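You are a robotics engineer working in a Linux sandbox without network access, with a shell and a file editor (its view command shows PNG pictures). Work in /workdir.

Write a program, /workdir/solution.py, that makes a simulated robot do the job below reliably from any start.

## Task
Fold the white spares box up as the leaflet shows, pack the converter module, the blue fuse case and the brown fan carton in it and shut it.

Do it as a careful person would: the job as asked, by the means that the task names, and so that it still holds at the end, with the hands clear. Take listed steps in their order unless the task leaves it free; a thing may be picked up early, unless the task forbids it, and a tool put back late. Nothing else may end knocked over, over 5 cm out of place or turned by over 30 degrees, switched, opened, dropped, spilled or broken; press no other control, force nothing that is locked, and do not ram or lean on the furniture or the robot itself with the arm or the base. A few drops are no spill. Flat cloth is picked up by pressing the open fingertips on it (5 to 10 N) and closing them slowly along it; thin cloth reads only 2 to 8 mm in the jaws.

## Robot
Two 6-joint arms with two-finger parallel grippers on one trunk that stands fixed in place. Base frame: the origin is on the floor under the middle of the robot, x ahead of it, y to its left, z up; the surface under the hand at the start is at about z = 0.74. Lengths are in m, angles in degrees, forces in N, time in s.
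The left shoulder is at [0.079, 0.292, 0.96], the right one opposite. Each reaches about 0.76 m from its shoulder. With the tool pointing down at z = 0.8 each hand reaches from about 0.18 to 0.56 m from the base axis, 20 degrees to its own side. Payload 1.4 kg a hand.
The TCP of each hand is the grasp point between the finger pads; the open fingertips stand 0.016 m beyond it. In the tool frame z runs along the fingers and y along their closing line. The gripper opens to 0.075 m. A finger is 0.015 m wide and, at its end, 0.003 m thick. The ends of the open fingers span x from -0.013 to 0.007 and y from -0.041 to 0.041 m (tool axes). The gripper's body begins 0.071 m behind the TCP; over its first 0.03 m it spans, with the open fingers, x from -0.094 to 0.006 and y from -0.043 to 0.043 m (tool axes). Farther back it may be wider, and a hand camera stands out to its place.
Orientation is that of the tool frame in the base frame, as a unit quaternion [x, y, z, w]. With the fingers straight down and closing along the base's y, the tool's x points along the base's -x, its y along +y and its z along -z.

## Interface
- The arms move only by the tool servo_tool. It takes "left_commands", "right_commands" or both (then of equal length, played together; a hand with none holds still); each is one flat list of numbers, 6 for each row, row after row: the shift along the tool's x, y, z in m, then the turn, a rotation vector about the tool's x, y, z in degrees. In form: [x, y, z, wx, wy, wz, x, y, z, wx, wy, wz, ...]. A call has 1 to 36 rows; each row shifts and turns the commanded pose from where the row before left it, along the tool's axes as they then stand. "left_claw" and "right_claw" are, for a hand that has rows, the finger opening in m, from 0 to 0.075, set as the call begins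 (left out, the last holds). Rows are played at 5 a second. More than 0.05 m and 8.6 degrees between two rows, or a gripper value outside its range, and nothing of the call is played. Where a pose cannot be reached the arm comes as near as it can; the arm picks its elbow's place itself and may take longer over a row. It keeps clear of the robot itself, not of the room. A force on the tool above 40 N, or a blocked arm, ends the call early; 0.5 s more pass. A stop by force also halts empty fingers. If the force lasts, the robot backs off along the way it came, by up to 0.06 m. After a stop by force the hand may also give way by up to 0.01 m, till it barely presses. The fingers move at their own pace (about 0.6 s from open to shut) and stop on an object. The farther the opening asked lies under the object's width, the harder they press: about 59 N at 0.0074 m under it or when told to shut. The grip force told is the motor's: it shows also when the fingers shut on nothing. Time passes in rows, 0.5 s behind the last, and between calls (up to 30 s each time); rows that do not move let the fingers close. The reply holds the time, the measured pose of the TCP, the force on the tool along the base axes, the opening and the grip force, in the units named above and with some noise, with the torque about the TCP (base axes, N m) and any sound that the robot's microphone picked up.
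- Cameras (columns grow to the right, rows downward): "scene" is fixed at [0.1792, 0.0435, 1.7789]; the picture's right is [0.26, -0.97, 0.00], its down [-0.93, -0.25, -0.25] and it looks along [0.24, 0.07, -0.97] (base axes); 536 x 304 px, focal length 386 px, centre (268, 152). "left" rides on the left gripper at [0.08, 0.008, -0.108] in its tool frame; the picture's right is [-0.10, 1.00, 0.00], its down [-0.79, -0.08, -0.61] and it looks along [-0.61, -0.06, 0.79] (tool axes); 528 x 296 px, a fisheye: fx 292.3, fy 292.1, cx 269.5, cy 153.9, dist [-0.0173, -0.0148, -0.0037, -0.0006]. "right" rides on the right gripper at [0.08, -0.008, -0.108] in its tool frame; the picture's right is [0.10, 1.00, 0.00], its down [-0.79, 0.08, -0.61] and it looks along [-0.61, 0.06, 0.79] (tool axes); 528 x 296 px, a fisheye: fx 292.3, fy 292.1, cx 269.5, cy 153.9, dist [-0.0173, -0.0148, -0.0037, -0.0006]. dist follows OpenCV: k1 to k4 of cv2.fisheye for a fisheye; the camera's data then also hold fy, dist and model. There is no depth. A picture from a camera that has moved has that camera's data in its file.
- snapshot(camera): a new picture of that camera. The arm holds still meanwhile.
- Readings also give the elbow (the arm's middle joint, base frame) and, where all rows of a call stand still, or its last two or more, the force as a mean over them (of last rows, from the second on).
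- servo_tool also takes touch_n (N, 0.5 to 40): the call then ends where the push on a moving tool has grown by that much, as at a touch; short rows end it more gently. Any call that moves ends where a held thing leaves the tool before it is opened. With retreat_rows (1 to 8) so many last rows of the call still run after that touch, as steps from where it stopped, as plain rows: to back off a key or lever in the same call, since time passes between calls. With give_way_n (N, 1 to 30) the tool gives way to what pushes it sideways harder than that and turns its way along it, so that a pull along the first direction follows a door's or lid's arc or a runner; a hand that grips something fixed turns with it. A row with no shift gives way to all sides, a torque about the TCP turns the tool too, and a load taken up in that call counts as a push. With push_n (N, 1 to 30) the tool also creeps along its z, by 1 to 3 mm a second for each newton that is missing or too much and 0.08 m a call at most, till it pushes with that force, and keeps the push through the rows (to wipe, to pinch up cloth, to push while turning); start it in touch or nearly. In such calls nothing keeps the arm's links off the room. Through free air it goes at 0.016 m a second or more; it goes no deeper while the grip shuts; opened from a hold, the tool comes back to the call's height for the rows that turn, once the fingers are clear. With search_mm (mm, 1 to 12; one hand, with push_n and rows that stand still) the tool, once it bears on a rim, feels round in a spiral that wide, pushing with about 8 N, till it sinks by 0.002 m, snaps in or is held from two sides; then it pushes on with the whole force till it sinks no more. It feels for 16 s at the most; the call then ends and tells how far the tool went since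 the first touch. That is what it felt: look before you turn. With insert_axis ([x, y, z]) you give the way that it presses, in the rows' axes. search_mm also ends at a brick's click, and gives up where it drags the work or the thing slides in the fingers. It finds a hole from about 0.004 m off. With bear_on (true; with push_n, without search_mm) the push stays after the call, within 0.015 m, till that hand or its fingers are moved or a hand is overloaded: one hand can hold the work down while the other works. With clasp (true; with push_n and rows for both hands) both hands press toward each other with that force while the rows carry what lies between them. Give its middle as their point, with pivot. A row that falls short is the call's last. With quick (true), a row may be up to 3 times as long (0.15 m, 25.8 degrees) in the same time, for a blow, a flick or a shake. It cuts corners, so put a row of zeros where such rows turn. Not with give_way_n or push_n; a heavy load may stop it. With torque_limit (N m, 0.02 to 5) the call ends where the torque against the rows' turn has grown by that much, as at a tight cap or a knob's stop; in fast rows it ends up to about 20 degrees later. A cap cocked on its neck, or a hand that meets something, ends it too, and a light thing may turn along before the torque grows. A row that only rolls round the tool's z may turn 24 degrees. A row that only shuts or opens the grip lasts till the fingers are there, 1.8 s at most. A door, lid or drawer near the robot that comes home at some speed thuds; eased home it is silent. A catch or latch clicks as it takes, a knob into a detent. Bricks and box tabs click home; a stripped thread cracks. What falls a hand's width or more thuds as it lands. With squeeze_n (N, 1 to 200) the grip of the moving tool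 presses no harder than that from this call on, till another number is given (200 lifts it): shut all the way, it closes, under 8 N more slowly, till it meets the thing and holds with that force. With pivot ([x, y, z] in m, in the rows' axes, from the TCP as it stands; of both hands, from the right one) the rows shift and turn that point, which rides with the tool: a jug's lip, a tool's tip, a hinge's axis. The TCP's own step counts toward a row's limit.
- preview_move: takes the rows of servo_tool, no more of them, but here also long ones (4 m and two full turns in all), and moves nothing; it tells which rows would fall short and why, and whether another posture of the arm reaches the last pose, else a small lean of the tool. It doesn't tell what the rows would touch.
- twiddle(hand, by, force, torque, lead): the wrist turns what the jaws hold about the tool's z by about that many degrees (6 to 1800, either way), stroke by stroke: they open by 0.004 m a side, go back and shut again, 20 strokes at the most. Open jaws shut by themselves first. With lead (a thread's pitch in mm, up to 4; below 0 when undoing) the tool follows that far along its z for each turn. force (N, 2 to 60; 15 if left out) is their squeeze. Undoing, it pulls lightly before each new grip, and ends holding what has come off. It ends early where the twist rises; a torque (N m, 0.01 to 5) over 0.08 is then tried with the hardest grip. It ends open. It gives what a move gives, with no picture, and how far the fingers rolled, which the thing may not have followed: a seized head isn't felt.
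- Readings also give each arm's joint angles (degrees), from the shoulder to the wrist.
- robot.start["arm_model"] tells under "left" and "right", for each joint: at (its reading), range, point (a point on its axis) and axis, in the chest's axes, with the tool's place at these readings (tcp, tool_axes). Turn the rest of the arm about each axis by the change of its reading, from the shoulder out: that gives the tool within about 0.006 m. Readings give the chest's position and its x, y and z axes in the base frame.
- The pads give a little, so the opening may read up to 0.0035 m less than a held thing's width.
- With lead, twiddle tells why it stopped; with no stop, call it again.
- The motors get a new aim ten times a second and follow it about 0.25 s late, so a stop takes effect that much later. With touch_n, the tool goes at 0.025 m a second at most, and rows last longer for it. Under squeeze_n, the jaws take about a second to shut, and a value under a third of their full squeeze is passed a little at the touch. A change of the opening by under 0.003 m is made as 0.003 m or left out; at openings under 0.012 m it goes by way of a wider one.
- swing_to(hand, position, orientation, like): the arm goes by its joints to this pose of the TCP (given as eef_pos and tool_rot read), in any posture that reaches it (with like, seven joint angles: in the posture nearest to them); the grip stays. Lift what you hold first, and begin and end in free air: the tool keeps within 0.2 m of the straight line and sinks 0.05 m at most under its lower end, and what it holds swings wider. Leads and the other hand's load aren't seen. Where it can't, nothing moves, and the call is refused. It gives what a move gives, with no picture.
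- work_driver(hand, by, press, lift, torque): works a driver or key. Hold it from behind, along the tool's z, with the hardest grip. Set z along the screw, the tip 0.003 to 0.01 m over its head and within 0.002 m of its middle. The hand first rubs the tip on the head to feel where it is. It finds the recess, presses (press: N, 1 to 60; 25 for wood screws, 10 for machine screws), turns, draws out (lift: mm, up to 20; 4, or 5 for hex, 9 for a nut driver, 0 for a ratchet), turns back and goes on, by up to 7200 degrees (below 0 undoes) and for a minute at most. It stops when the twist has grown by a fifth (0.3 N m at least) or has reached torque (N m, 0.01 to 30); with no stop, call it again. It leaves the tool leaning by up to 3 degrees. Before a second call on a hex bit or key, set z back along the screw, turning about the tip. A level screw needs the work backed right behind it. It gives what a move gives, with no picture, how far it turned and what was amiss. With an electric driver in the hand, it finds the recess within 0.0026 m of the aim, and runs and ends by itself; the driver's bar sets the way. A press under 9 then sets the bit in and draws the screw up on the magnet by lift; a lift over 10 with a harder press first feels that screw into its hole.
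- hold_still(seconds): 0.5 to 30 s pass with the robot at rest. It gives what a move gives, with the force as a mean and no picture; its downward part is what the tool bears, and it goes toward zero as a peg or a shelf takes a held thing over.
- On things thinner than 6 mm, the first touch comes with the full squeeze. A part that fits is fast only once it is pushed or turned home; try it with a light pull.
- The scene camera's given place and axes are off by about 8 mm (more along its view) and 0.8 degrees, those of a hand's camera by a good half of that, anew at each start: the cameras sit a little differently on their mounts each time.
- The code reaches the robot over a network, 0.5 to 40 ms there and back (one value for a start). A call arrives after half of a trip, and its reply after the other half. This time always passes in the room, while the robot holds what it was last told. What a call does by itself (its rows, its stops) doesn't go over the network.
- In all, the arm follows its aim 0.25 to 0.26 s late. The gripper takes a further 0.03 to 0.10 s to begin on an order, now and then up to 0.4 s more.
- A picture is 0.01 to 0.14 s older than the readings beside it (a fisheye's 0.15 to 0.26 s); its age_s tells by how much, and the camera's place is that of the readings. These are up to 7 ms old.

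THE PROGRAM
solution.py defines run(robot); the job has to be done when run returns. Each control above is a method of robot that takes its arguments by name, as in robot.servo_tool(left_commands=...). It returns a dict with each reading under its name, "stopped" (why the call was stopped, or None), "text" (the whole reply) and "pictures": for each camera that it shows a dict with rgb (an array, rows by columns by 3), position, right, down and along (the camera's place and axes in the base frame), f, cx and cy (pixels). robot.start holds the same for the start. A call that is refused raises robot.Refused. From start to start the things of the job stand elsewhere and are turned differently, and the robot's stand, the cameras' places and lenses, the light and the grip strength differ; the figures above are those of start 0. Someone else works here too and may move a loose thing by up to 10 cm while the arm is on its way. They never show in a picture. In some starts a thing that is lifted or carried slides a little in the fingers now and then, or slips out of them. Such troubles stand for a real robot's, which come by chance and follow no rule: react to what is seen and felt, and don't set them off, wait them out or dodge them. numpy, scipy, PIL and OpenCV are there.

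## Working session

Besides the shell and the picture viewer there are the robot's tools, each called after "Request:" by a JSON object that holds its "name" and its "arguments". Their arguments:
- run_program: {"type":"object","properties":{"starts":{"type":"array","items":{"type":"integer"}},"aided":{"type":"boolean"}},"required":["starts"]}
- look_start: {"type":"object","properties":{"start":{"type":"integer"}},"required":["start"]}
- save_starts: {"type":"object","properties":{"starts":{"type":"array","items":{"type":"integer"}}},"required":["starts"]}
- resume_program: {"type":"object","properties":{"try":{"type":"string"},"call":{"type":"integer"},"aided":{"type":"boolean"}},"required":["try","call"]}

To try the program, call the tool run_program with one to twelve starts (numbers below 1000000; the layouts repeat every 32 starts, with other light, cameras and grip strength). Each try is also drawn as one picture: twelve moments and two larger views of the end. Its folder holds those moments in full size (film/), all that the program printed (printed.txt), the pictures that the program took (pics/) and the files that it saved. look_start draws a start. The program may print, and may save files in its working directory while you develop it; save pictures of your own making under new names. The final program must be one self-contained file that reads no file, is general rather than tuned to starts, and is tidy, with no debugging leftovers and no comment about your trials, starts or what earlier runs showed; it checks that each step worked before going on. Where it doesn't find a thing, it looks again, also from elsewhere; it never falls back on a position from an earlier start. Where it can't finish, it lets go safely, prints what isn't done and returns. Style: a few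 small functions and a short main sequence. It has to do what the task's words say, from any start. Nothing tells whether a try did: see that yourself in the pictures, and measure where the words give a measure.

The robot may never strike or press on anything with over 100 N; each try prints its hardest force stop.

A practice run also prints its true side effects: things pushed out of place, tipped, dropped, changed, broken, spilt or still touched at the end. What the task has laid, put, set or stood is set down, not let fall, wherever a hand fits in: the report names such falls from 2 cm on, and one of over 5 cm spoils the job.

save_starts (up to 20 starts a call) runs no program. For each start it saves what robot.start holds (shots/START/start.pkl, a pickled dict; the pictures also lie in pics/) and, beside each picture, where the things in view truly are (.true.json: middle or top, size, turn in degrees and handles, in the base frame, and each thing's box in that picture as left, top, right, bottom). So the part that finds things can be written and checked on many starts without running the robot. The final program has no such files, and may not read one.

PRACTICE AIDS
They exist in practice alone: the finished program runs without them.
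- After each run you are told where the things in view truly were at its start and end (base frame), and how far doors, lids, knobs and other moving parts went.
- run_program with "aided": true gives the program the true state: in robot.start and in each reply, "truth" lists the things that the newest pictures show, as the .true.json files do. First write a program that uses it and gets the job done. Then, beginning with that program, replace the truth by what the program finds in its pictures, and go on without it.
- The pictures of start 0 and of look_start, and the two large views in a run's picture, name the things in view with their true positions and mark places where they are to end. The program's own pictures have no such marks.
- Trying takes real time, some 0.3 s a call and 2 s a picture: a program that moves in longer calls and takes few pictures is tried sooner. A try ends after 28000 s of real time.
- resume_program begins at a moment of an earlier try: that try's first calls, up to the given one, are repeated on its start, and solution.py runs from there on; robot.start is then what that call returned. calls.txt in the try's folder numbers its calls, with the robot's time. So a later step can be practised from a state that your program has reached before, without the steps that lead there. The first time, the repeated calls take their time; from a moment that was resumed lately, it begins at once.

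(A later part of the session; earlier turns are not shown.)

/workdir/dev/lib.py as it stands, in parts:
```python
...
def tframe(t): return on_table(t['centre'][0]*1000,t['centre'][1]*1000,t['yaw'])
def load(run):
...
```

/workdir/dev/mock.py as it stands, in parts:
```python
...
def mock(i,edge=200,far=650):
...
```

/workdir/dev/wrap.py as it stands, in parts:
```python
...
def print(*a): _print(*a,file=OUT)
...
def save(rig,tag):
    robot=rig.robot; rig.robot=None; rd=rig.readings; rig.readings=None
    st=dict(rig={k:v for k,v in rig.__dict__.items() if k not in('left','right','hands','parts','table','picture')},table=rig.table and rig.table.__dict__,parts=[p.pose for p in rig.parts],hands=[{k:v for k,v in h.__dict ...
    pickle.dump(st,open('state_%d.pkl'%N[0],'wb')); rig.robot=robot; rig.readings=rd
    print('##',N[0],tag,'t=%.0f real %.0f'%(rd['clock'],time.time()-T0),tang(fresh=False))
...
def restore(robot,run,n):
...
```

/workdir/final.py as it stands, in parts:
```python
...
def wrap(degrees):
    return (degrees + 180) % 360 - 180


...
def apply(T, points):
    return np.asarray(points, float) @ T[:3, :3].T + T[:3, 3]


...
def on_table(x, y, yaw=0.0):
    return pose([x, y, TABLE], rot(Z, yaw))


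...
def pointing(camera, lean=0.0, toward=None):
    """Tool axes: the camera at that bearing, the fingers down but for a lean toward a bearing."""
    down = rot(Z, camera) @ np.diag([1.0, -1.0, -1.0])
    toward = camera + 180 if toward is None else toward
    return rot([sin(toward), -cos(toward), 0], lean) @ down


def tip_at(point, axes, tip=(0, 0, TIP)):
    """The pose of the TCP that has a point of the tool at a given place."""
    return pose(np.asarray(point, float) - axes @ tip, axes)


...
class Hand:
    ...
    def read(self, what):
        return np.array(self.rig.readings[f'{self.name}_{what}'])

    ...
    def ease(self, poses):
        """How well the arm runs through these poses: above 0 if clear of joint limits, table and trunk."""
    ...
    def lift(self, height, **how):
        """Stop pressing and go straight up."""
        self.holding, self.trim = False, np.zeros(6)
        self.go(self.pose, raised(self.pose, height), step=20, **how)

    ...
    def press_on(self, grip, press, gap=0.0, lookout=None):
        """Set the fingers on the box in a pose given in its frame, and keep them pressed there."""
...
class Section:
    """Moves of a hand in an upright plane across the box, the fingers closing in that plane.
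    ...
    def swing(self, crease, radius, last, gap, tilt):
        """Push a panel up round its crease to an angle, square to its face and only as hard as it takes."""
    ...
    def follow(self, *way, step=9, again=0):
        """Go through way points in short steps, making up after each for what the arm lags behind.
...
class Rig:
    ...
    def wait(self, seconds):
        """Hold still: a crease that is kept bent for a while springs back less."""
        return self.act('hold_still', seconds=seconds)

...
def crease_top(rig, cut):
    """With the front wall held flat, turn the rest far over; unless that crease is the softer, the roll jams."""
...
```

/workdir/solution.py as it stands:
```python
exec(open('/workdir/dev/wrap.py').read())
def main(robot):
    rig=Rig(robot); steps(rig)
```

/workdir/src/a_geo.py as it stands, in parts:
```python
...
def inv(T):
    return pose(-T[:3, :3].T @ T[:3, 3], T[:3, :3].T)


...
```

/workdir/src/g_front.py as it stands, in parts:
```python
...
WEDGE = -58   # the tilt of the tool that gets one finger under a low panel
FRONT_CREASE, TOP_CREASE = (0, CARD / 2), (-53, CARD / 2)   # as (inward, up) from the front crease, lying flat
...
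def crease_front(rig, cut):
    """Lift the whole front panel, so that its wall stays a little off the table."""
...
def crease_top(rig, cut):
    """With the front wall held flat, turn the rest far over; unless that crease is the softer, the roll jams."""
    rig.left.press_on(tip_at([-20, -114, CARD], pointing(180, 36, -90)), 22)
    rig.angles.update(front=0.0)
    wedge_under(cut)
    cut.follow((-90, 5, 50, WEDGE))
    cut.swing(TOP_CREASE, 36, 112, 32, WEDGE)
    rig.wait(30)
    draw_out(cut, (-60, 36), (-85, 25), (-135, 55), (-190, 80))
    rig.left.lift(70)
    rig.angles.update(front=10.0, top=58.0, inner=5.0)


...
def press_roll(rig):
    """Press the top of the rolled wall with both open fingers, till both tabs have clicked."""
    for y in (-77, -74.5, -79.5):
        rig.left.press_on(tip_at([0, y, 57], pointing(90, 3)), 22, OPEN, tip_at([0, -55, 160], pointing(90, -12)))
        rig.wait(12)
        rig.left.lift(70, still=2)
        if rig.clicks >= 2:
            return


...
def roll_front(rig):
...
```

```bash
cd /workdir; cp v/bundle_116.py solution.py; python dev/sm.py 117_start70 | cut -c1-900; sed -n '/fold_ears/,$p' runs/117_start70/out.txt | cut -c1-230; for f in runs/117_*/out.txt; do echo -n "$(echo $f | cut -d/ -f2): "; grep -E "^## .*(crease_top|roll_over|pinch_home|press_roll|shut_lid)|HEARD" $f | sed -E 's/^## ([0-9]+) ([a-z_]+).* wt (-?[0-9]+).*/\1 \2 wt\3/' | tr '\n' ';'; echo; done
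```

```text
117_start70 
 #29 survey t=60 S S T S S T S S Dbr Dco 
 #132 make_room t=227 sR:19 26 29 36 73 S 81 T S S sL:0/6@297 S 23 34 73 81 
 #382 fold_sides t=757 S S ebR:84 efR:84 ebL:85 efL:84 
 #469 fold_ears t=1035 S S iw:11 
 #594 crease_top t=1208 596MISS 601MISS 
 #640 raise_front t=1278 
 #654 roll_over t=1292 
 #664 pinch_home t=1320 
 #668 front_stands=False t=1329 670MISS 674MISS 
 #706 raise_front t=1391 718!left(follow) 
 #721 roll_over t=1406 
 #731 pinch_home t=1432 
 #739 front_stands=False t=1445 741MISS 745MISS 
 #774 raise_front t=1503 784!left(follow) 788!left(follow) 
 #790 roll_over t=1521 791!left(pinch_home) 
 #801 pinch_home t=1549 
 #809 front_stands=False t=1562 811MISS 815MISS 
 #843 raise_front t=1619 
 #857 roll_over t=1632 
 #867 pinch_home t=1658 
 #871 front_stands=False t=1668 TROUBLE the front wall's tabs don't catch
## 469 fold_ears t=1035 real 1149 sL 82 ebL 85 efL 84 efR 84 sR 81 ebR 84
469 slide [390. 261.   6.] [370 190]
477 slide [379. 221.   4.] [400 176]
503 l see [(77, 0.89)] [399 187   5] e[-16  -1   2   0] iw 9/11
## 594 crease_top t=1208 real 1356 sL 81 ebL 84 efL 84 iw 45 fw 9 wt 21 efR 83 sR 81 ebR 84
596 l MISS [(44, 0.85), (44, 0.85), (16, 0.59)] [393 192   4] e[-20   4  -4  -1] wt 58/21 iw 5/45
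601 l MISS [(48, 0.94), (48, 0.94), (4, 0.16)] [395 187   4] e[-19  -1   1  -1] wt 58/21 iw 5/45
## 640 raise_front t=1278 real 1429 sL 80 ebL 84 efL 88 iw 45 fw 80 wt 21 efR 87 sR 80 ebR 84
## 654 roll_over t=1292 real 1444 sL 85 ebL 84 efL 90 iw 113 fw 89 wt 35 efR 90 sR 85 ebR 84
## 664 pinch_home t=1320 real 1487 sL 82 ebL 84 efL 84 iw 71 fw 52 wt 34 efR 84 sR 82 ebR 84
## 668 front_stands=False t=1329 real 1499 sL 82 ebL 84 efL 84 iw 71 fw 52 wt 34 efR 84 sR 82 ebR 84
670 l MISS [(54, 0.95), (54, 0.96), (3, 0.12)] [399 190   4] e[-15   0   0  -1] wt 56/34 iw 30/71
674 l MISS [(52, 0.96), (52, 0.96), (5, 0.22)] [395 188   4] e[-19  -1   0  -1] wt 56/34 iw 30/71
## 706 raise_front t=1391 real 1568 sL 81 ebL 84 efL 88 iw 69 fw 80 wt 33 efR 88 sR 81 ebR 84
718 STOP stopped in row 1 (right hand): the held thing left the tool ['follow:808', 'go:777', 'play:640']
## 721 roll_over t=1406 real 1587 sL 88 ebL 84 efL 90 iw 120 fw 90 wt 50 efR 90 sR 88 ebR 84
## 731 pinch_home t=1432 real 1627 sL 82 ebL 84 efL 84 iw 72 fw 52 wt 34 efR 84 sR 82 ebR 84
## 739 front_stands=False t=1445 real 1642 sL 82 ebL 84 efL 84 iw 72 fw 52 wt 34 efR 84 sR 82 ebR 84
741 l MISS [(49, 0.88), (50, 0.89), (4, 0.14)] [400 192   4] e[-15   2   0  -1] wt 56/34 iw 30/72
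745 l MISS [(50, 0.93), (52, 0.95), (12, 0.41)] [396 189   4] e[-20  -1   1  -1] wt 56/34 iw 30/72
## 774 raise_front t=1503 real 1703 sL 81 ebL 84 efL 88 iw 70 fw 80 wt 33 efR 88 sR 81 ebR 84
784 STOP stopped in row 1 (right hand): the held thing left the tool ['follow:808', 'go:777', 'play:640']
788 STOP stopped in row 1 (right hand): the held thing left the tool ['follow:808', 'go:777', 'play:640']
## 790 roll_over t=1521 real 1726 sL 88 ebL 84 efL 90 iw 117 fw 90 wt 53 efR 90 sR 88 ebR 83
791 STOP stopped in row 3 (right hand): the held thing left the tool ['pinch_home:1445', 'go:777', 'play:640']
## 801 pinch_home t=1549 real 1768 sL 82 ebL 84 efL 84 iw 72 fw 52 wt 34 efR 84 sR 82 ebR 83
## 809 front_stands=False t=1562 real 1782 sL 82 ebL 84 efL 84 iw 72 fw 52 wt 34 efR 84 sR 82 ebR 83
811 l MISS [(50, 0.91), (48, 0.89), (14, 0.5)] [403 193   4] e[-13   2  -1  -1] wt 56/34 iw 30/72
815 l MISS [(50, 0.94), (50, 0.93), (12, 0.41)] [397 190   4] e[-19  -1   1  -1] wt 56/34 iw 30/72
## 843 raise_front t=1619 real 1841 sL 81 ebL 84 efL 87 iw 70 fw 78 wt 33 efR 87 sR 81 ebR 83
## 857 roll_over t=1632 real 1856 sL 88 ebL 84 efL 90 iw 121 fw 90 wt 49 efR 90 sR 88 ebR 83
## 867 pinch_home t=1658 real 1898 sL 82 ebL 84 efL 84 iw 72 fw 52 wt 34 efR 84 sR 82 ebR 83
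## 871 front_stands=False t=1668 real 1909 sL 82 ebL 84 efL 84 iw 72 fw 52 wt 34 efR 84 sR 82 ebR 83
TROUBLE the front wall's tabs don't catch
117_start69: 592 crease_top wt58;650 roll_over wt79;655 HEARD click, click;658 pinch_home wt81;672 press_roll wt91;1132 shut_lid wt92;
117_start70: 594 crease_top wt21;654 roll_over wt35;664 pinch_home wt34;721 roll_over wt50;731 pinch_home wt34;790 roll_over wt53;801 pinch_home wt34;857 roll_over wt49;867 pinch_home wt34;
117_start73: 676 crease_top wt51;737 roll_over wt70;747 pinch_home wt77;762 HEARD click, click;764 press_roll wt86;1237 shut_lid wt83;
117_start76: 661 crease_top wt60;716 roll_over wt78;717 HEARD click, click;722 pinch_home wt82;741 press_roll wt91;1262 shut_lid wt91;
117_start77: 545 crease_top wt55;602 roll_over wt70;612 pinch_home wt78;627 HEARD click, click;629 press_roll wt89;1099 shut_lid wt87;
117_start78: 626 crease_top wt62;682 roll_over wt81;687 HEARD click, click;690 pinch_home wt81;707 press_roll wt91;1283 shut_lid wt91;
117_start79: 697 crease_top wt58;754 roll_over wt70;764 pinch_home wt78;778 HEARD click, click;780 press_roll wt90;1241 shut_lid wt88;
117_start80: 635 crease_top wt58;694 roll_over wt79;700 HEARD click, click;703 pinch_home wt80;720 press_roll wt90;1212 shut_lid wt88;
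117_start81: 596 crease_top wt58;654 roll_over wt78;659 HEARD click, click;662 pinch_home wt80;676 press_roll wt91;1153 shut_lid wt90;
117_start82: 671 crease_top wt59;729 roll_over wt80;730 HEARD click, click;735 pinch_home wt82;753 press_roll wt92;1235 shut_lid wt91;
117_start83: 613 crease_top wt59;669 roll_over wt83;673 HEARD click, click;676 pinch_home wt80;690 press_roll wt91;1182 shut_lid wt91;
117_start84: 622 crease_top wt57;676 roll_over wt82;682 HEARD click, click;685 pinch_home wt80;702 press_roll wt90;1178 shut_lid wt89;
```

```bash
cd /workdir; cat dev/lb.py; python dev/lb.py 117_start70 553 594 r; python dev/lb.py 117_start70 545 566 l; python dev/lb.py 117_start70 586 594 l
```

```text
"""lb.py run first last hand [keys]: fingertips in the TRUE box frame (corrected by the first line's error), compact"""
exec(open('/workdir/dev/lib.py').read())
run,a,b,h=sys.argv[1],int(sys.argv[2]),int(sys.argv[3]),sys.argv[4]; keys=sys.argv[5:]; k=int(h=='r'); nm=('left','right')[k]; last=None
for l in pickle.load(open(glob.glob('/workdir/runs/%s*/log.pkl'%run)[0],'rb'))['log']:
    if a<=l['n']<=b and 'clock' in l['r']:
        r=l['r']; g=1000*r[nm+'_finger_gap']; T=inv(l['frame'])@l['poses'][k]; t=apply(T,[[0,g/2,TIP],[0,-g/2,TIP]])
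        i=lambda v:' '.join('%d'%round(x) for x in v); B=inv(l['frame'])@tframe(l['box'])
        s='[%s|%s] F(%s) box(%s)%s '%(i(t[0][1:]),i(t[1][1:]),i(r[nm+'_force'][1:]),i(place_of(B)),' T%d'%l['box']['tilt'] if l['box'].get('tilt') else '')+' '.join('%s%.0f'%(x,l['ang'][x]) for x in keys if x in l['ang'])
        key=(np.round(t[:,1:]/3).tolist(),[round(l['ang'].get(x,0)/2) for x in keys])
        if key!=last: print(l['n'],s)
        last=key
553 [-172 76|-212 13] F(-1 1) box(21 -5 1) T1 
555 [-169 72|-209 9] F(0 1) box(21 -5 1) T1 
556 [-164 68|-204 5] F(0 1) box(21 -5 1) T1 
557 [-160 68|-199 4] F(-1 0) box(21 -5 1) T1 
558 [-155 67|-195 4] F(0 1) box(21 -5 1) T1 
559 [-153 68|-193 4] F(-3 3) box(21 -5 1) T1 
560 [-142 69|-182 5] F(-1 1) box(21 -5 1) T1 
561 [-146 58|-179 5] F(0 1) box(21 -5 1) T1 
562 [-148 47|-175 5] F(-1 1) box(21 -5 1) T1 
563 [-153 42|-170 14] F(-1 0) box(21 -5 1) T1 
564 [-152 42|-169 15] F(0 -4) box(21 -5 1) T1 
566 [-151 45|-168 18] F(-2 -2) box(21 -5 1) T1 
567 [-150 47|-167 19] F(-3 -1) box(21 -5 1) T1 
568 [-149 48|-166 21] F(-1 0) box(21 -5 1) T1 
570 [-148 49|-166 22] F(-2 -3) box(21 -5 1) T1 
571 [-148 50|-165 23] F(-3 -3) box(21 -5 1) T1 
572 [-147 53|-164 25] F(-4 -2) box(21 -5 1) T1 
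573 [-146 53|-163 25] F(-4 -3) box(21 -5 1) T1 
574 [-145 54|-162 27] F(-4 -4) box(21 -5 1) T1 
575 [-144 56|-161 28] F(-6 -2) box(21 -5 1) T1 
576 [-143 56|-160 28] F(-6 -3) box(21 -5 1) T1 
577 [-141 59|-157 31] F(-6 -4) box(21 -5 1) T1 
578 [-138 61|-155 33] F(-5 -2) box(21 -5 1) T1 
579 [-136 62|-153 34] F(-6 -2) box(21 -5 1) T1 
580 [-134 62|-151 35] F(-7 -1) box(21 -5 1) T1 
581 [-130 65|-146 37] F(-6 0) box(21 -5 1) T1 
582 [-127 65|-144 37] F(-7 1) box(21 -4 1) T1 
583 [-124 65|-141 38] F(-7 1) box(21 -4 1) T1 
584 [-120 66|-137 38] F(-6 1) box(21 -4 1) T1 
585 [-118 65|-136 38] F(-5 1) box(21 -4 1) T1 
586 [-118 64|-136 37] F(-5 1) box(21 -4 1) T1 
588 [-114 63|-132 36] F(-5 1) box(21 -4 1) T1 
589 [-111 64|-128 36] F(-6 1) box(21 -4 1) T1 
590 [-107 64|-124 37] F(-6 0) box(21 -4 1) T1 
591 [-106 63|-123 36] F(-4 1) box(21 -4 1) T1 
593 [-256 106|-273 79] F(1 -1) box(21 -4 1) T1 
594 [-256 107|-273 79] F(0 -1) box(20 -4 1) 
545 [-116 14|-116 14] F(0 1) box(20 1 0) 
547 [-115 13|-115 13] F(1 2) box(20 1 0) 
548 [-114 2|-114 2] F(0 4) box(20 1 0) 
549 [-112 -3|-112 -3] F(-1 20) box(20 1 0) T1 
552 [-118 1|-118 1] F(-2 20) box(21 -5 1) T1 
586 [-118 1|-118 1] F(0 22) box(21 -4 1) T1 
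594 [-117 69|-117 69] F(-1 -1) box(20 -4 1) 
```

```bash
cd /workdir; python dev/lb.py 117_start69 560 592 r; cat src/d_rig.py
```

```text
560 [-147 46|-164 19] F(-3 -1) box(-7 -5 -1) T1 
562 [-146 47|-163 20] F(-3 -3) box(-7 -5 -1) T1 
564 [-145 48|-162 20] F(-3 -3) box(-7 -5 -1) T1 
567 [-143 51|-160 23] F(-6 -5) box(-7 -4 -1) T1 
569 [-141 54|-158 26] F(-5 -4) box(-7 -4 -1) T1 
570 [-140 55|-157 27] F(-7 -3) box(-7 -4 -1) T1 
571 [-137 57|-155 30] F(-6 -4) box(-7 -4 -1) T1 
572 [-134 60|-150 33] F(-5 -4) box(-7 -4 -1) T1 
573 [-128 63|-145 35] F(-6 -3) box(-7 -4 -1) T1 
574 [-122 63|-139 36] F(-7 1) box(-7 -4 -1) T1 
575 [-121 56|-138 29] F(-6 2) box(-7 -4 -1) T1 
578 [-117 55|-135 28] F(-7 1) box(-7 -4 -1) T1 
582 [-115 55|-133 28] F(-11 4) box(-7 -4 -1) T1 
585 [-113 56|-132 28] F(-13 6) box(-7 -4 -1) T1 
586 [-113 55|-131 28] F(-14 7) box(-7 -4 -1) T1 
588 [-111 56|-130 28] F(-14 8) box(-7 -3 -1) T1 
589 [-103 55|-120 28] F(-8 5) box(-7 -2 -1) T1 
591 [-256 106|-272 79] F(0 -2) box(-7 -2 -1) T1 


# ---------------------------------------------------------------- the robot and what it knows

WORKPLACE = (430, 190)          # the middle of where the box is sought
REACHES = (16, 11, 7, 4, 2.5)   # how far edges are sought in the rounds of a fit, in pixels


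class Rig:
    """Both hands, and the box as it was last seen."""

    def __init__(self, robot):
        self.robot, self.readings = robot, robot.start
        self.left, self.right = self.hands = [Hand(self, name, robot.start) for name in ('left', 'right')]
        self.frame, self.angles = on_table(*WORKPLACE), dict.fromkeys(NAMES[1:], 0.0)
        self.parts, self.table, self.picture = spare_parts(), None, None
        self.clicks = 0   # heard so far
        self.loose = []   # panels whose angles are too uncertain to find the box by

    def call(self, tool, **arguments):
        reply = getattr(self.robot, tool)(**arguments)
        if 'clock' in reply:
            self.readings = reply
        self.clicks += reply.get('heard', '').count('click')
        return reply

    def act(self, tool, **arguments):
        """Move or wait; tells whether that ran to its end.

        A stop takes the push off both hands: a hand that holds the box down takes it up again.
        """
        reply = self.call(tool, **arguments)
        if not reply['stopped'] and not any('out of reach' in key for key in reply):
            return True
        held = [(hand, hand.command) for hand in self.hands if hand.holding]
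        for hand in self.hands:
            hand.command, hand.holding, hand.adrift = hand.reading, False, True
        for hand, command in held:
            hand.holding = hand.play([command])
        return False

    def wait(self, seconds):
        """Hold still: a crease that is kept bent for a while springs back less."""
        return self.act('hold_still', seconds=seconds)

    def other(self, hand):
        return self.left if hand is self.right else self.right

    def hand_for(self, point):
        """The right hand, or the left for a point that is too far from it; the other makes room."""
        hand = self.right if self.right.distance(point) < max(620, self.left.distance(point) + 50) else self.left
        self.other(hand).park()
        return hand

    def height(self, point=None):
        """How high the box stands over the table, all of it or the part of it near a point."""
        rim = carried(folded(self.angles), OWNER, RIM)
        if point is not None:
            rim = rim[np.linalg.norm((apply(self.frame, rim) - point)[:, :2], axis=1) < 130]
        return rim[:, 2].max(initial=45)

    def see(self, picture, creases=(), tilt=1.0):
        """Find the box in a picture, and the angles of creases (name, least, most) that were just worked."""
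        unsure = self.loose + [k for name, _, _ in creases for k in branch(name)]
        level = on_table(*place_of(self.frame))
        fits = [fit_box(picture, level, self.angles, REACHES, unsure, tilt)]
        for reach, swing, step in ((30, 8, 5), (130, 28, 10)):
            frame = search_place(picture, level, self.angles, reach, swing, step, unsure)
            fits.append(fit_box(picture, frame, self.angles, REACHES, unsure, tilt))
            frame, angles, count, share = max(fits, key=lambda fit: fit[2] * fit[3])
            if count >= 70 and share >= 0.9:
                break
        for name, least, most in creases:
            angles[name] = search_angle(picture, frame, angles, name, least, most)
            if angles[name] is None:
                return False
        if creases:
            frame, angles, count, share = fit_box(picture, frame, angles, REACHES[-2:], self.loose, tilt)
        if count < 55 or share < (0.76 if np.linalg.norm((frame - level)[:2, 3]) < 30 else 0.82):
            return False
        self.frame, self.angles, self.picture = frame, angles, picture
        return True

    def inspect(self, hand, *creases, at=(0, 20, 0), sideways=False):
        """Find the box and the angles of creases from a place that shows it whole; from others if need be."""
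        if not self.other(hand).holding:
            self.other(hand).park()
        views = [(0, 310), (-60, 340), (60, 340), (0, 420)]
        for around, distance in views[1:] + views[:1] if sideways else views:
            if hand.view(apply(self.frame, at), around, distance) and self.see(hand.photo(), creases):
                return self.frame
        raise Trouble('the box is not to be seen')

    def look(self, hand):
        """Find the box from where a hand is, or else from farther off; the hand keeps its place over the box."""
        stance, inspected = inv(self.frame) @ hand.pose, False
        for _ in range(3):
            if not self.see(hand.photo()) and not inspected:
                inspected = self.inspect(hand) is not None
            elif np.linalg.norm(self.frame[:3] @ stance[:, 3] - hand.pose[:3, 3]) < 30:
                break
            hand.travel(self.frame @ stance)
        return self.frame


def overviews(rig):
    """Pictures that may show the whole blank: an arm can hide it from the scene camera."""
    yield Picture(rig.call('snapshot', camera='scene')['pictures']['scene'])
    yield Picture(rig.robot.start['pictures']['scene'])
    for around, hand in itertools.product((0, 50), rig.hands):
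        rig.other(hand).park()
        if hand.view(rig.frame[:3, 3], around, 450):
            yield hand.photo()


def find_blank(rig):
    """Find the flat blank anywhere on the table; gives the picture and the blank's pose as it shows there."""
    def fit(picture, yaw):
        frame = search_place(picture, on_table(*WORKPLACE, yaw), rig.angles, 224, 45, 16)
        frame = search_place(picture, frame, rig.angles, 20, 8, 5)
        return fit_box(picture, frame, rig.angles, (11, 7, 5, 3, 2), tilt=3.0)

    for picture in overviews(rig):
        blank, _, count, share = max((fit(picture, yaw) for yaw in (0, 90, 180, 270)), key=lambda f: f[2] * f[3])
        if count >= 130 and share > 0.72:
            rig.frame = on_table(*place_of(blank))
            return picture, blank
    raise Trouble('the blank is not to be found')


def align_camera(hand, pictures):
    """Shift the camera's mount so that the fingertips are expected where they show."""
    brightest = np.max([picture.rgb.max(axis=2) for picture in pictures], axis=0)
    lens = Picture(pictures[0].data, hand.mount)
    ends = []
    for column, row in lens.project(SEEN_TIPS).astype(int) - 32:
        patch = cv2.resize(brightest[row:row + 72, column:column + 64], None, fx=4, fy=4)
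        dark, bright = np.percentile(patch, (3, 60))
        count, labels = cv2.connectedComponents((patch < dark + 0.45 * (bright - dark)).astype(np.uint8))
        rows, columns = np.nonzero(labels == 1 + np.bincount(labels[-1], minlength=count + 1)[1:].argmax())
        end = np.array([columns[rows < rows.min() + 8].mean() + 0.5, rows.min()])
        ends.append(end / 4 - 0.5 + (column, row))
    shift = least_squares(lambda v: (lens.project(SEEN_TIPS + v) - ends).ravel(), np.zeros(3)).x
    hand.mount = pose(-shift) @ hand.mount


def calibrate(rig, hand, doubt):
    """Find an arm's joint offsets from pictures of the flat blank, whose place is known to within doubt."""
    def misfit(v):
        box = on_table(*known + v[6:])
        errors = [to_vector(inv(box @ camera @ inv(hand.mount)) @ hand.arm.forward(joints + v[:6]))
                  for joints, camera in views]
        return np.r_[np.ravel(errors * np.array([1, 1, 1, 3, 3, 3])) / 2, v[:6] / 3, v[6:] / doubt]

    def solve():
        v = least_squares(misfit, np.r_[hand.offsets, 0, 0, 0], loss='soft_l1').x
        hand.offsets, rig.frame = v[:6], on_table(*known + v[6:])

    known, views, pictures = place_of(rig.frame), [], []
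    for around, distance in ((0, 360), (60, 270), (-60, 270), (0, 240), (30, 330), (-30, 330), (0, 420)):
        target = rig.frame[:3, 3] - rot(Z, hand.radial(rig.frame[:3, 3])) @ X * 50
        if len(views) < 4 and hand.view(target, around, distance):
            picture = hand.photo()
            if rig.see(picture, tilt=1.5 if views else 5.0):
                pictures.append(picture)
                views.append((hand.joints - hand.offsets, inv(rig.frame) @ picture.camera))
                solve()
    if len(views) < 3:
        raise Trouble(f'the {hand.name} camera does not find the blank')
    hand.white = np.median([picture.white for picture in pictures], axis=0)
    align_camera(hand, pictures)
    solve()
    for picture, (_, camera) in zip(pictures, views):
        picture.camera = rig.frame @ camera
    return pictures


PART_SPOTS = np.array([(380, -90, TABLE), (580, -90, TABLE), (580, -270, TABLE), (360, -280, TABLE)])


def survey(rig):
    """Find the blank, the table's bounds and the parts, and learn how the arms truly stand."""
    for hand in rig.hands:
        hand.park()
    overview, blank = find_blank(rig)
    rig.right.park()
    pictures = calibrate(rig, rig.left, (15, 15, 1))
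    rig.left.park()
    pictures += calibrate(rig, rig.right, (6, 6, 0.6))
    overview.camera = rig.frame @ inv(blank) @ overview.camera
    pictures.append(overview)
    for spot in PART_SPOTS:
        if rig.right.view(spot):
            pictures.append(rig.right.photo())
            for part in rig.parts:
                if part.pose is None:
                    part.find(pictures[-1], spot, 260)
    rig.right.park()
    rig.table = Table(pictures, rig.frame)
```

```bash
cd /workdir; python - <<'EOF'
exec(open('/workdir/dev/lib.py').read())
import re
for d in sorted(glob.glob('/workdir/runs/11[157]_*')):
    txt=open(d+'/out.txt').read()
    m=re.search(r'## (\d+) crease_top.*',txt); n=int(m.group(1))
    g=lambda k:(re.search(r' %s (-?\d+)'%k,m.group(0)) or [0,'0'])[1]
    pre=re.findall(r'iw (\d+)/(\d+)',txt[:m.start()])
    L=[l for l in pickle.load(open(d+'/log.pkl','rb'))['log'] if n-45<=l['n']<=n and 'swing' in l['by'] and 'crease_top' in l['by']]
    rs=[]
    for l in L:
        r=l['r']; gp=1000*r['right_finger_gap']; T=inv(l['frame'])@l['poses'][1]; t=apply(T,[[0,gp/2,TIP],[0,-gp/2,TIP]]); t=t[t[:,2].argmin()]
        y,z=-(t[1]+134.5),t[2]-1.5; rs.append((np.degrees(np.arctan2(z,y)),np.hypot(y,z),np.hypot(*r['right_force'][1:])))
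    rs=np.array(rs); mid=rs[(rs[:,0]>35)&(rs[:,0]<80)]
    roll=re.findall(r'(?:roll_over|pinch_home|press_roll).* wt (\d+)',txt)
    print(d[-11:],'pre',pre,'wt',g('wt'),'iw',g('iw'),'fw',g('fw'),'n',len(L),'r %.0f F %.1f'%(mid[:,1].mean(),mid[:,2].mean()),'last %.0f %.0f %.0f'%tuple(rs[-1]),roll)
EOF
```

```text
111_start33 pre [('10', '6')] wt 57 iw 7 fw 9 n 26 r 34 F 6.9 last 109 32 5 ['62', '63', '70', '80', '90']
111_start39 pre [('7', '2')] wt 60 iw 4 fw 9 n 27 r 35 F 6.8 last 111 34 3 ['85', '81', '92']
111_start47 pre [('8', '4')] wt 62 iw 6 fw 10 n 28 r 35 F 7.3 last 113 36 6 ['78', '64', '70', '81', '91']
111_start52 pre [('6', '2')] wt 61 iw 4 fw 9 n 27 r 37 F 6.1 last 109 36 4 ['62', '62', '79', '81', '91']
111_start54 pre [('9', '10')] wt 53 iw 13 fw 9 n 26 r 36 F 6.7 last 109 37 5 ['56', '57', '75', '80', '90']
111_start55 pre [('9', '6')] wt 56 iw 10 fw 9 n 27 r 37 F 5.6 last 108 32 6 ['60', '57', '72', '80', '90']
115_start33 pre [('10', '7')] wt 58 iw 10 fw 9 n 29 r 37 F 6.3 last 110 36 5 ['88', '80', '90']
115_start36 pre [('9', '6')] wt 56 iw 9 fw 9 n 29 r 37 F 5.9 last 111 37 5 ['70', '80', '90']
115_start40 pre [('7', '0')] wt 61 iw 3 fw 9 n 26 r 36 F 6.2 last 109 37 4 ['74', '80', '90']
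115_start51 pre [('7', '1')] wt 60 iw 4 fw 9 n 27 r 37 F 6.2 last 111 34 5 ['70', '80', '89']
115_start57 pre [('7', '1')] wt 62 iw 4 fw 9 n 28 r 36 F 6.0 last 109 37 4 ['72', '80', '91']
115_start58 pre [('10', '10')] wt 53 iw 15 fw 9 n 27 r 36 F 6.0 last 110 37 6 ['76', '79', '88']
115_start59 pre [] wt 62 iw 2 fw 9 n 27 r 36 F 6.2 last 109 36 5 ['98', '63', '86', '81', '91']
115_start61 pre [('9', '9')] wt 54 iw 12 fw 10 n 29 r 36 F 6.5 last 111 33 5 ['74', '80', '90']
115_start62 pre [('9', '4')] wt 57 iw 7 fw 9 n 29 r 37 F 5.7 last 109 33 4 ['91', '80', '90']
115_start63 pre [('8', '9')] wt 51 iw 12 fw 9 n 28 r 36 F 6.8 last 110 36 5 ['79', '79', '87']
117_start69 pre [('9', '6')] wt 58 iw 7 fw 9 n 38 r 34 F 7.0 last 118 30 10 ['79', '81', '91']
117_start70 pre [('9', '11')] wt 21 iw 45 fw 9 n 29 r 37 F 6.1 last 109 36 5 ['35', '34', '50', '34', '53', '34', '49', '34']
117_start73 pre [('9', '6')] wt 51 iw 8 fw 9 n 43 r 32 F 7.1 last 106 22 18 ['70', '77', '86']
117_start76 pre [('7', '3')] wt 60 iw 5 fw 9 n 27 r 36 F 6.9 last 108 33 5 ['78', '82', '91']
117_start77 pre [('10', '9')] wt 55 iw 14 fw 9 n 28 r 36 F 6.3 last 112 37 6 ['70', '78', '89']
117_start78 pre [('6', '1')] wt 62 iw 3 fw 9 n 27 r 36 F 6.3 last 110 34 6 ['81', '81', '91']
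117_start79 pre [('9', '7')] wt 58 iw 11 fw 9 n 28 r 37 F 5.9 last 111 39 5 ['70', '78', '90']
117_start80 pre [('9', '6')] wt 58 iw 10 fw 9 n 28 r 37 F 5.9 last 110 38 5 ['79', '80', '90']
117_start81 pre [('9', '6')] wt 58 iw 8 fw 10 n 27 r 34 F 7.5 last 109 30 6 ['78', '80', '91']
117_start82 pre [('7', '2')] wt 59 iw 5 fw 9 n 28 r 38 F 6.8 last 109 33 6 ['80', '82', '92']
117_start83 pre [('8', '3')] wt 59 iw 5 fw 9 n 26 r 36 F 6.6 last 109 37 6 ['83', '80', '91']
117_start84 pre [('10', '6')] wt 57 iw 8 fw 9 n 26 r 36 F 6.0 last 109 37 5 ['82', '80', '90']
```

```bash
cd /workdir; python - <<'EOF'
import glob
for d in sorted(glob.glob('/workdir/runs/11[236]_*')):
    L=[l.split() for l in open(d+'/calls.txt')]; t=[float(l[1]) for l in L]
    print(d[-11:],[(i+1) for i in range(1,len(L)) if L[i][-1]=='hold_still' and 11.5<t[i]-t[i-1]<13.5], 'short holds', sum(1 for i in range(1,len(L)) if L[i][-1]=='hold_still' and 11.5>t[i]-t[i-1]>2))
EOF
python dev/lb.py 117_start73 747 766 l wt iw; echo; python dev/lb.py 117_start77 612 630 l wt iw; echo;  python dev/lb.py 117_start69 658 674 l wt iw
```

```text
112_start34 [633] short holds 1
112_start35 [666] short holds 1
113_start36 [] short holds 0
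113_start37 [659] short holds 1
113_start40 [] short holds 0
113_start42 [739] short holds 1
113_start43 [679] short holds 1
113_start45 [713] short holds 1
113_start46 [636] short holds 1
113_start48 [763] short holds 2
113_start49 [577] short holds 1
113_start51 [682] short holds 2
113_start53 [702] short holds 1
113_start56 [694] short holds 1
116_start64 [661] short holds 1
116_start65 [619] short holds 2
116_start66 [646] short holds 1
116_start67 [668] short holds 1
116_start68 [686] short holds 1
116_start69 [681] short holds 1
116_start70 [847] short holds 2
116_start71 [714] short holds 1
116_start72 [728] short holds 1
116_start73 [648] short holds 1
116_start74 [684] short holds 1
116_start75 [692] short holds 1
747 [37 2|37 2] F(0 24) box(7 3 0) wt77 iw102
751 [38 27|38 27] F(0 -1) box(7 3 0) wt77 iw102
752 [23 113|-43 111] F(-1 0) box(7 3 0) wt77 iw102
753 [24 118|-43 118] F(0 -1) box(7 3 0) wt77 iw102
756 [-54 161|-55 161] F(2 -1) box(-1 1 0) wt77 iw102
758 [-76 116|-77 116] F(-2 0) box(2 3 0) wt77 iw102
759 [-78 72|-78 71] F(0 0) box(2 3 0) wt77 iw102
760 [-77 67|-77 67] F(0 0) box(2 3 0) wt77 iw102
761 [-76 54|-76 54] F(0 2) box(2 3 0) wt78 iw101
762 [-76 51|-76 52] F(-1 19) box(2 3 0) wt83 iw96
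763 [-76 50|-76 51] F(0 19) box(3 3 0) wt86 iw93
764 [-73 118|-73 119] F(0 0) box(3 3 0) wt86 iw93
765 [22 121|-44 122] F(-1 0) box(3 3 0) wt86 iw93

612 [41 2|41 2] F(0 24) box(-1 5 0) wt78 iw101
616 [42 28|42 28] F(0 -2) box(-1 5 0) wt78 iw101
617 [24 117|-42 116] F(0 0) box(-1 5 0) wt78 iw101
618 [24 120|-42 120] F(-2 0) box(-1 5 0) wt78 iw101
621 [-53 161|-53 161] F(0 0) box(-14 3 0) wt78 iw101
623 [-76 117|-76 116] F(-2 0) box(-14 2 0) wt78 iw101
624 [-77 70|-77 69] F(1 1) box(-14 2 0) wt78 iw101
626 [-77 54|-76 55] F(-2 1) box(-14 2 0) wt78 iw101
627 [-77 52|-77 53] F(0 18) box(-14 2 0) wt83 iw96
628 [-76 51|-76 52] F(0 19) box(-14 2 0) wt89 iw90
629 [-74 117|-74 119] F(0 0) box(-14 2 0) wt89 iw90
630 [21 121|-46 122] F(-1 0) box(-14 2 0) wt89 iw90

658 [34 4|34 4] F(-1 20) box(-9 -5 -2) wt81 iw98
660 [33 35|33 35] F(0 -2) box(-9 -5 -2) wt81 iw98
661 [26 121|-40 121] F(0 0) box(-9 -5 -2) wt81 iw98
663 [-54 161|-54 161] F(1 0) box(-9 2 -1) wt81 iw98
665 [-77 117|-77 117] F(-2 0) box(-8 1 -1) wt81 iw98
666 [-77 71|-77 71] F(-1 2) box(-8 1 -1) wt81 iw98
667 [-75 66|-76 66] F(2 0) box(-8 1 -1) wt81 iw98
668 [-76 66|-77 67] F(1 0) box(-8 1 -1) wt81 iw98
669 [-77 54|-77 55] F(0 2) box(-8 1 -1) wt81 iw98
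670 [-76 51|-76 53] F(0 18) box(-8 1 -1) wt89 iw90
671 [-76 51|-76 52] F(0 18) box(-8 1 -1) wt91 iw88
672 [-73 119|-73 120] F(0 -1) box(-8 1 -1) wt91 iw88
673 [26 123|-40 124] F(-1 0) box(-8 1 -1) wt91 iw88
```

```bash
cd /workdir; sed -n '/^def pointing/,/^def on_table/p' src/a_geo.py; cat dev/dry.py; python - <<'EOF'
exec(open('/workdir/dev/lib.py').read())
import re
for d in sorted(glob.glob('/workdir/runs/11[157]_*')):
    L=[l for l in pickle.load(open(d+'/log.pkl','rb'))['log'] if 'press_roll' in l['by'] and l['tool']=='hold_still' and l['kw']['seconds']==12]
    for l in L:
        T=inv(l['frame'])@l['poses'][0]; B=inv(l['frame'])@tframe(l['box']); t=apply(T,FINGERTIP)
        print(d[-11:],'tip',np.round(t,1),'true y %.1f'%(t[1]-B[1,3]),'lean %.1f %.1f'%tuple(np.degrees(T[:2,2])),'F',l['r']['left_force'],'wt',l['ang'].get('wt'))
EOF
```

```text
def pointing(camera, lean=0.0, toward=None):
    """Tool axes: the camera at that bearing, the fingers down but for a lean toward a bearing."""
    down = rot(Z, camera) @ np.diag([1.0, -1.0, -1.0])
    toward = camera + 180 if toward is None else toward
    return rot([sin(toward), -cos(toward), 0], lean) @ down


def tip_at(point, axes, tip=(0, 0, TIP)):
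    """The pose of the TCP that has a point of the tool at a given place."""
    return pose(np.asarray(point, float) - axes @ tip, axes)


# ---------------------------------------------------------------- pictures

class Picture:
    """A picture with the pose and the lens of its camera."""

    def __init__(self, data, camera=None, white=None, table=None):
        self.data = data
        self.far = table.far if table else 9999.0   # beyond it, the white leaflet may be the background
        axes = np.column_stack([data['right'], data['down'], data['along']])
        given = pose(np.array(data['position']) * 1000, square(axes))
        self.camera = given if camera is None else camera
        self.focal = np.array([data['f'], data.get('fy', data['f'])])
        self.centre = np.array([data['cx'], data['cy']])
        rgb = data['rgb'].astype(np.float32) + 1
        lowest = rgb.min(axis=2)
        self.white = np.median(rgb[lowest >= np.percentile(lowest, 96)], axis=0) if white is None else white
        self.rgb = rgb / self.white
        self.free = np.zeros(rgb.shape[:2], np.uint8)
        self.free[8:-8, 8:-8] = 1

    def cover(self, corners):
        """Take what a convex body hides out of the free part of the picture."""
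        a, b = np.array(list(itertools.combinations(corners, 2))).transpose(1, 0, 2)
        hull = cv2.convexHull(self.project(np.linspace(a, b, 6)).reshape(-1, 2).astype(np.int32))
        cv2.fillConvexPoly(self.free, hull, 0)
        cv2.polylines(self.free, [hull], True, 0, 5)

    def shows(self, pixels):
        return map_coordinates(self.free, [pixels[..., 1], pixels[..., 0]], order=0) > 0

    def project(self, points):
        P = apply(inv(self.camera), points)
        if self.data.get('model') == 'fisheye':
            r = np.hypot(P[..., 0], P[..., 1]) + 1e-9
            t = np.minimum(np.arctan2(r, P[..., 2]), 1.45)
            scale = t * np.polyval([*self.data['dist'][::-1], 1], t * t) / r
        else:
            scale = 1 / np.maximum(P[..., 2], 1.0)
        return P[..., :2] * scale[..., None] * self.focal + self.centre

    def colours(self, pixels):
        """Red, green and blue as parts of white; zero outside the picture."""
        at = [pixels[..., 1], pixels[..., 0]]
        return [map_coordinates(self.rgb[..., c], at, order=1) for c in range(3)]

    def kinds(self, blur):
        """A map of the picture: 1 on white card, -1 on wood, 0 on anything else."""
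        r, _, b = np.moveaxis(self.rgb, 2, 0)
        card = (b > 0.72 * r) & (b > 0.42)
        wood = (b < 0.64 * r) & (r > 0.3)
        return cv2.GaussianBlur(card.astype(np.float32) - wood, (0, 0), blur)


exec(open('/workdir/dev/mock.py').read())
N=[0]; w=open('/workdir/dev/wrap.py').read(); exec(w[w.index('_slide=slide_box'):w.index('def hook')])
for i,e,f in eval(sys.argv[1]):
    t=time.time(); m,rig=mock(i,e,f); print('==',i)
    m.result=lambda n,a: 85 if 'ear' in n else a if n in('front','back','lid') else 8 if n=='inner' else 55 if a<50 else 95 if 'wing' in n else 83
    try:
        for what,step in STEPS[1:]:
            step(rig); m.w=44 if step is raise_lid else None
    except Trouble as x: print('TROUBLE',x)
    print(m.n,m.r['clock'],time.time()-t)
    print(' '.join('%s.%s:J%d/d%d'%(*k,*v) for k,v in m.low.items() if v[0]<45 or v[1]<135))
111_start33 tip [ -4.  -76.5  51. ] true y -74.1 lean -0.5 -2.9 F [-2.2, -1.0, 20.1] wt 90.4
111_start39 tip [ -3.8 -75.9  49.4] true y -72.8 lean -0.6 -3.1 F [-0.6, -0.4, 19.1] wt 91.7
111_start47 tip [ -3.5 -77.1  49.7] true y -76.1 lean -0.8 -3.0 F [-1.4, 0.8, 18.4] wt 90.8
111_start52 tip [ -4.  -75.5  50.9] true y -78.1 lean -0.7 -2.9 F [-2.5, 0.3, 19.9] wt 90.9
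111_start54 tip [ -4.7 -75.8  50.7] true y -77.7 lean -0.8 -2.8 F [-1.5, 0.6, 18.5] wt 89.4
111_start55 tip [ -2.6 -75.5  51.9] true y -77.1 lean -0.4 -2.6 F [-0.6, 0.1, 20.2] wt 90.4
115_start33 tip [ -2.5 -76.   50.6] true y -72.3 lean -0.6 -2.8 F [-1.3, 0.0, 20.0] wt 90.4
115_start36 tip [ -3.7 -75.8  50.1] true y -76.3 lean -0.7 -3.5 F [-0.3, 0.1, 17.6] wt 90.0
115_start40 tip [ -3.6 -77.2  50.4] true y -74.6 lean -0.9 -2.6 F [-2.7, 1.2, 16.8] wt 90.4
115_start51 tip [ -2.7 -77.1  50.2] true y -75.8 lean -0.8 -3.0 F [-2.1, 0.5, 17.2] wt 88.9
115_start57 tip [ -4.5 -73.7  50.2] true y -76.2 lean -0.8 -2.6 F [-1.7, -0.1, 19.7] wt 90.8
115_start58 tip [ -3.8 -76.1  50. ] true y -78.4 lean -0.8 -2.6 F [-0.8, 0.0, 18.1] wt 87.8
115_start59 tip [ -5.  -77.5  49.3] true y -74.8 lean -1.0 -3.1 F [-1.8, 0.9, 18.3] wt 90.9
115_start61 tip [ -5.2 -76.5  49.1] true y -76.5 lean -0.7 -3.1 F [-0.9, -0.2, 18.3] wt 90.5
115_start62 tip [ -6.  -77.3  49.2] true y -76.6 lean -0.5 -3.2 F [-2.7, 0.7, 20.1] wt 90.4
115_start63 tip [ -4.3 -77.5  50. ] true y -77.4 lean -1.0 -3.3 F [-2.8, -0.4, 18.9] wt 86.8
117_start69 tip [ -2.9 -76.   51.8] true y -76.8 lean -1.0 -2.8 F [-0.7, -0.3, 18.5] wt 91.2
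117_start73 tip [ -3.9 -75.8  50.6] true y -79.0 lean -0.7 -2.9 F [-2.1, 0.0, 19.2] wt 86.1
117_start76 tip [ -4.6 -76.5  49.4] true y -77.2 lean -1.1 -2.8 F [-2.5, 0.9, 18.2] wt 90.9
117_start77 tip [ -4.1 -76.1  51.5] true y -78.1 lean -0.9 -3.1 F [-1.7, 0.3, 18.8] wt 89.3
117_start78 tip [ -3.6 -75.6  50.4] true y -76.6 lean -0.8 -2.7 F [-2.4, 0.4, 19.2] wt 91.0
117_start79 tip [ -3.9 -76.4  49.1] true y -71.3 lean -1.0 -3.1 F [-3.8, 0.9, 17.8] wt 89.6
117_start80 tip [ -3.5 -75.1  49.9] true y -71.6 lean -0.7 -2.6 F [-2.3, -0.2, 19.4] wt 90.4
117_start81 tip [ -2.8 -77.3  50.4] true y -84.3 lean -0.7 -3.0 F [-2.2, 0.1, 18.3] wt 90.8
117_start82 tip [ -1.5 -78.   50.3] true y -71.6 lean -0.8 -3.2 F [-1.2, -1.2, 19.3] wt 91.7
117_start83 tip [ -5.2 -76.4  49.9] true y -81.1 lean -1.1 -3.2 F [-1.1, 0.9, 18.2] wt 90.8
117_start84 tip [ -4.1 -76.6  51.2] true y -72.7 lean -0.9 -3.0 F [-2.7, 0.2, 19.3] wt 90.4
```

```bash
cd /workdir; cat dev/ed.py; python - <<'EOF'
p='/workdir/src/g_front.py'; s=open(p).read()
s=s.replace('''    """With the front wall held flat, turn the rest far over; unless that crease is the softer, the roll jams."""''',
'''    """With the front wall held flat, turn the rest far over; unless that crease is the softer, the roll jams.

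    The finger pushes close to the crease, so that the inner wall's own crease, just beside it, bears less.
    """''')
s=s.replace('''    cut.follow((-90, 5, 50, WEDGE))
    cut.swing(TOP_CREASE, 36, 112, 32, WEDGE)''','''    cut.follow((-84, 5, 50, WEDGE))
    cut.swing(TOP_CREASE, 27, 112, 37, WEDGE)''')
s=s.replace('''    """Press the top of the rolled wall with both open fingers, till both tabs have clicked."""
    for y in (-77, -74.5, -79.5):
        rig.left.press_on(tip_at([0, y, 57], pointing(90, 3)), 22, OPEN, tip_at([0, -55, 160], pointing(90, -12)))
        rig.wait(12)
        rig.left.lift(70, still=2)
        if rig.clicks >= 2:
            return''','''    """Press the top of the rolled wall level with both open fingers; once more if the tabs haven't clicked."""
    lookout = tip_at([0, -55, 160], pointing(90, -12))
    for y, lean, needed in ((-77, 3, True), (-74.5, 7, True), (-79.5, 7, False)):
        if needed or rig.clicks < 2:
            rig.left.press_on(tip_at([0, y, 57], pointing(90, lean)), 22, OPEN, lookout)
            rig.wait(12)
            rig.left.lift(70, still=2)''')
open(p,'w').write(s)
EOF
cat > /tmp/e.py <<'EOF'
exec(open('/workdir/dev/mock.py').read())
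m,rig=mock(15,378,765)
for x,y,yaw in ((400,176,0),(390,160,-4),(433,176,0),(410,195,8),(375,176,9)):
    F=on_table(x,y,yaw)
    print(x,y,yaw,[round(rig.left.ease([F@tip_at([0,-75,z],pointing(90,l)) for z in (142,57,20)]),1) for l in (3,5,7,10)])
EOF
python /tmp/e.py
cat > solution.py <<'EOF'
exec(open('/workdir/dev/wrap.py').read())
def main(robot):
    rig=restore(robot,'117_start70',469)
    L=pickle.load(open('/workdir/runs/117_start70/log.pkl','rb')); l=[l for l in L['log'] if l['n']==503][0]; p=[p for p in L['pics'] if p['n']==503][0]
    N[0]=503; rig.frame,rig.angles=p['fit']; rig.readings=[l['r'] for l in L['log'] if l['n']<=503 and 'clock' in l['r']][-1]
    for h,c in zip(rig.hands,l['cmds']): h.command=c; h.trim=np.zeros(6)
    cut = Section(rig.right, (-10, -81.5), -90, 180, 20, 'outer')
    crease_front(rig, cut); crease_top(rig, cut); roll_front(rig); save(rig,'end')
EOF
```

```text
def sub(f,*pairs):
    f='/workdir/'+f; s=open(f).read()
    for a,b in pairs:
        assert s.count(a)==1,(f,a,s.count(a)); s=s.replace(a,b)
    open(f,'w').write(s)
def cut(f,a,b,new):
    f='/workdir/'+f; s=open(f).read(); assert s.count(a)==1,(a,s.count(a)); i=s.index(a); j=s.index(b,i+1) if b else len(s); open(f,'w').write(s[:i]+new+s[j:])
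400 176 0 [20, 20, 20, 20]
390 160 -4 [20, 20, 20, 20]
433 176 0 [np.float64(17.0), np.float64(18.6), 20, 20]
410 195 8 [20, 20, 20, 20]
375 176 9 [20, 20, 20, 20]
```

Request:
{"name": "resume_program", "arguments": {"try": "117_start70", "call": 503, "aided": true}}

```text
start 70: the program ran to its end; ended at 1660 s after 374 calls; force stops 0; side effects: none; picture: runs/118_start70/film.png
truly, at the start (base frame, m): white spares box middle [0.381, 0.34, 0.741], turned -29.0 degrees; converter module middle [0.519, -0.032, 0.749], turned -93.0 degrees; white spares box inside top [0.382, 0.342, 0.743], turned -29.0 degrees; blue fuse case middle [0.361, -0.171, 0.749], turned -147.0 degrees; brown fan carton middle [0.375, -0.019, 0.749], turned -35.0 degrees; white spares box front wall middle [0.329, 0.245, 0.741], turned to -0.0 degrees (shut 90.0, open 0.0); white spares box wall top middle [0.315, 0.219, 0.741], turned to -0.0 degrees (shut 90.0, open 0.0); white spares box inner wall middle [0.301, 0.193, 0.741], turned to -0.0 degrees (shut 90.0, open 0.0); white spares box left front ear middle [0.217, 0.307, 0.741], turned to -0.0 degrees (shut 90.0, open 0.0); white spares box right front ear middle [0.442, 0.185, 0.741], turned to -0.0 degrees (shut 90.0, open 0.0); white spares box left side middle [0.269, 0.402, 0.741], turned to 0.0 degrees (shut 90.0, open 0.0); white spares box right side middle [0.494, 0.279, 0.741], turned to 0.0 degrees (shut 90.0, open 0.0); white spares box back wall middle [0.433, 0.436, 0.741], turned to -0.0 degrees (shut 90.0, open 0.0); white spares box left back ear middle [0.32, 0.496, 0.741], turned to 0.0 degrees (shut 90.0, open 0.0); white spares box right back ear middle [0.545, 0.374,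 0.741], turned to 0.0 degrees (shut 90.0, open 0.0); leaflet middle [0.684, 0.256, 0.873], turned -101.0 degrees
truly, at the end (base frame, m): white spares box middle [0.414, 0.198, 0.741], turned 5.0 degrees; converter module middle [0.568, -0.178, 0.749], turned -93.0 degrees; white spares box inside top [0.414, 0.2, 0.743], turned 5.0 degrees; blue fuse case middle [0.361, -0.171, 0.749], turned -147.0 degrees; brown fan carton middle [0.462, -0.141, 0.749], turned -35.0 degrees; white spares box left side middle [0.309, 0.189, 0.768], turned to 81.7 degrees (shut 90.0, open 0.0); white spares box left front ear middle [0.345, 0.111, 0.772], turned to 84.2 degrees (shut 90.0, open 0.0); white spares box left back ear middle [0.331, 0.273, 0.772], turned to 83.7 degrees (shut 90.0, open 0.0); white spares box inner wall middle [0.422, 0.108, 0.799], turned to 78.8 degrees (shut 90.0, open 0.0); white spares box front wall middle [0.423, 0.101, 0.763], turned to 52.6 degrees (shut 90.0, open 0.0); white spares box back wall middle [0.405, 0.306, 0.742], turned to 0.1 degrees (shut 90.0, open 0.0); white spares box right front ear middle [0.498, 0.124, 0.772], turned to 83.9 degrees (shut 90.0, open 0.0); white spares box right back ear middle [0.483, 0.286, 0.772], turned to 83.3 degrees (shut 90.0, open 0.0); white spares box right side middle [0.519, 0.207, 0.768], turned to 81.5 degrees (shut 90.0, open 0.0); white spares box left lid wing middle [0.278, 0.402, 0.742], turned to 0.0 degrees (shut 90.0, open 0.0); white spares box lid middle [0.396, 0.409, 0.742], turned to -0.2 degrees (shut 90.0, open 0.0)
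truly, parts that move: white spares box front wall turns from 90 (shut) to 0 (open) degrees: -0 at the start, -1.3 to 91.6 on the way, 52.6 at the end; white spares box wall top turns from 90 (shut) to 0 (open) degrees: -0 at the start, -4.7 to 75.5 on the way, 28.5 at the end; white spares box inner wall turns from 90 (shut) to 0 (open) degrees: -0 at the start, -0 to 134.6 on the way, 78.8 at the end; white spares box left front ear turns from 90 (shut) to 0 (open) degrees: -0 at the start, -3.9 to 141.1 on the way, 84.2 at the end; white spares box right front ear turns from 90 (shut) to 0 (open) degrees: -0 at the start, -3.3 to 140.6 on the way, 83.9 at the end; white spares box left side turns from 90 (shut) to 0 (open) degrees: 0 at the start, 0 to 136.5 on the way, 81.7 at the end; white spares box right side turns from 90 (shut) to 0 (open) degrees: 0 at the start, 0 to 136.2 on the way, 81.5 at the end; white spares box back wall turns from 90 (shut) to 0 (open) degrees: -0 at the start, -1.1 to 0.2 on the way, 0.1 at the end
```

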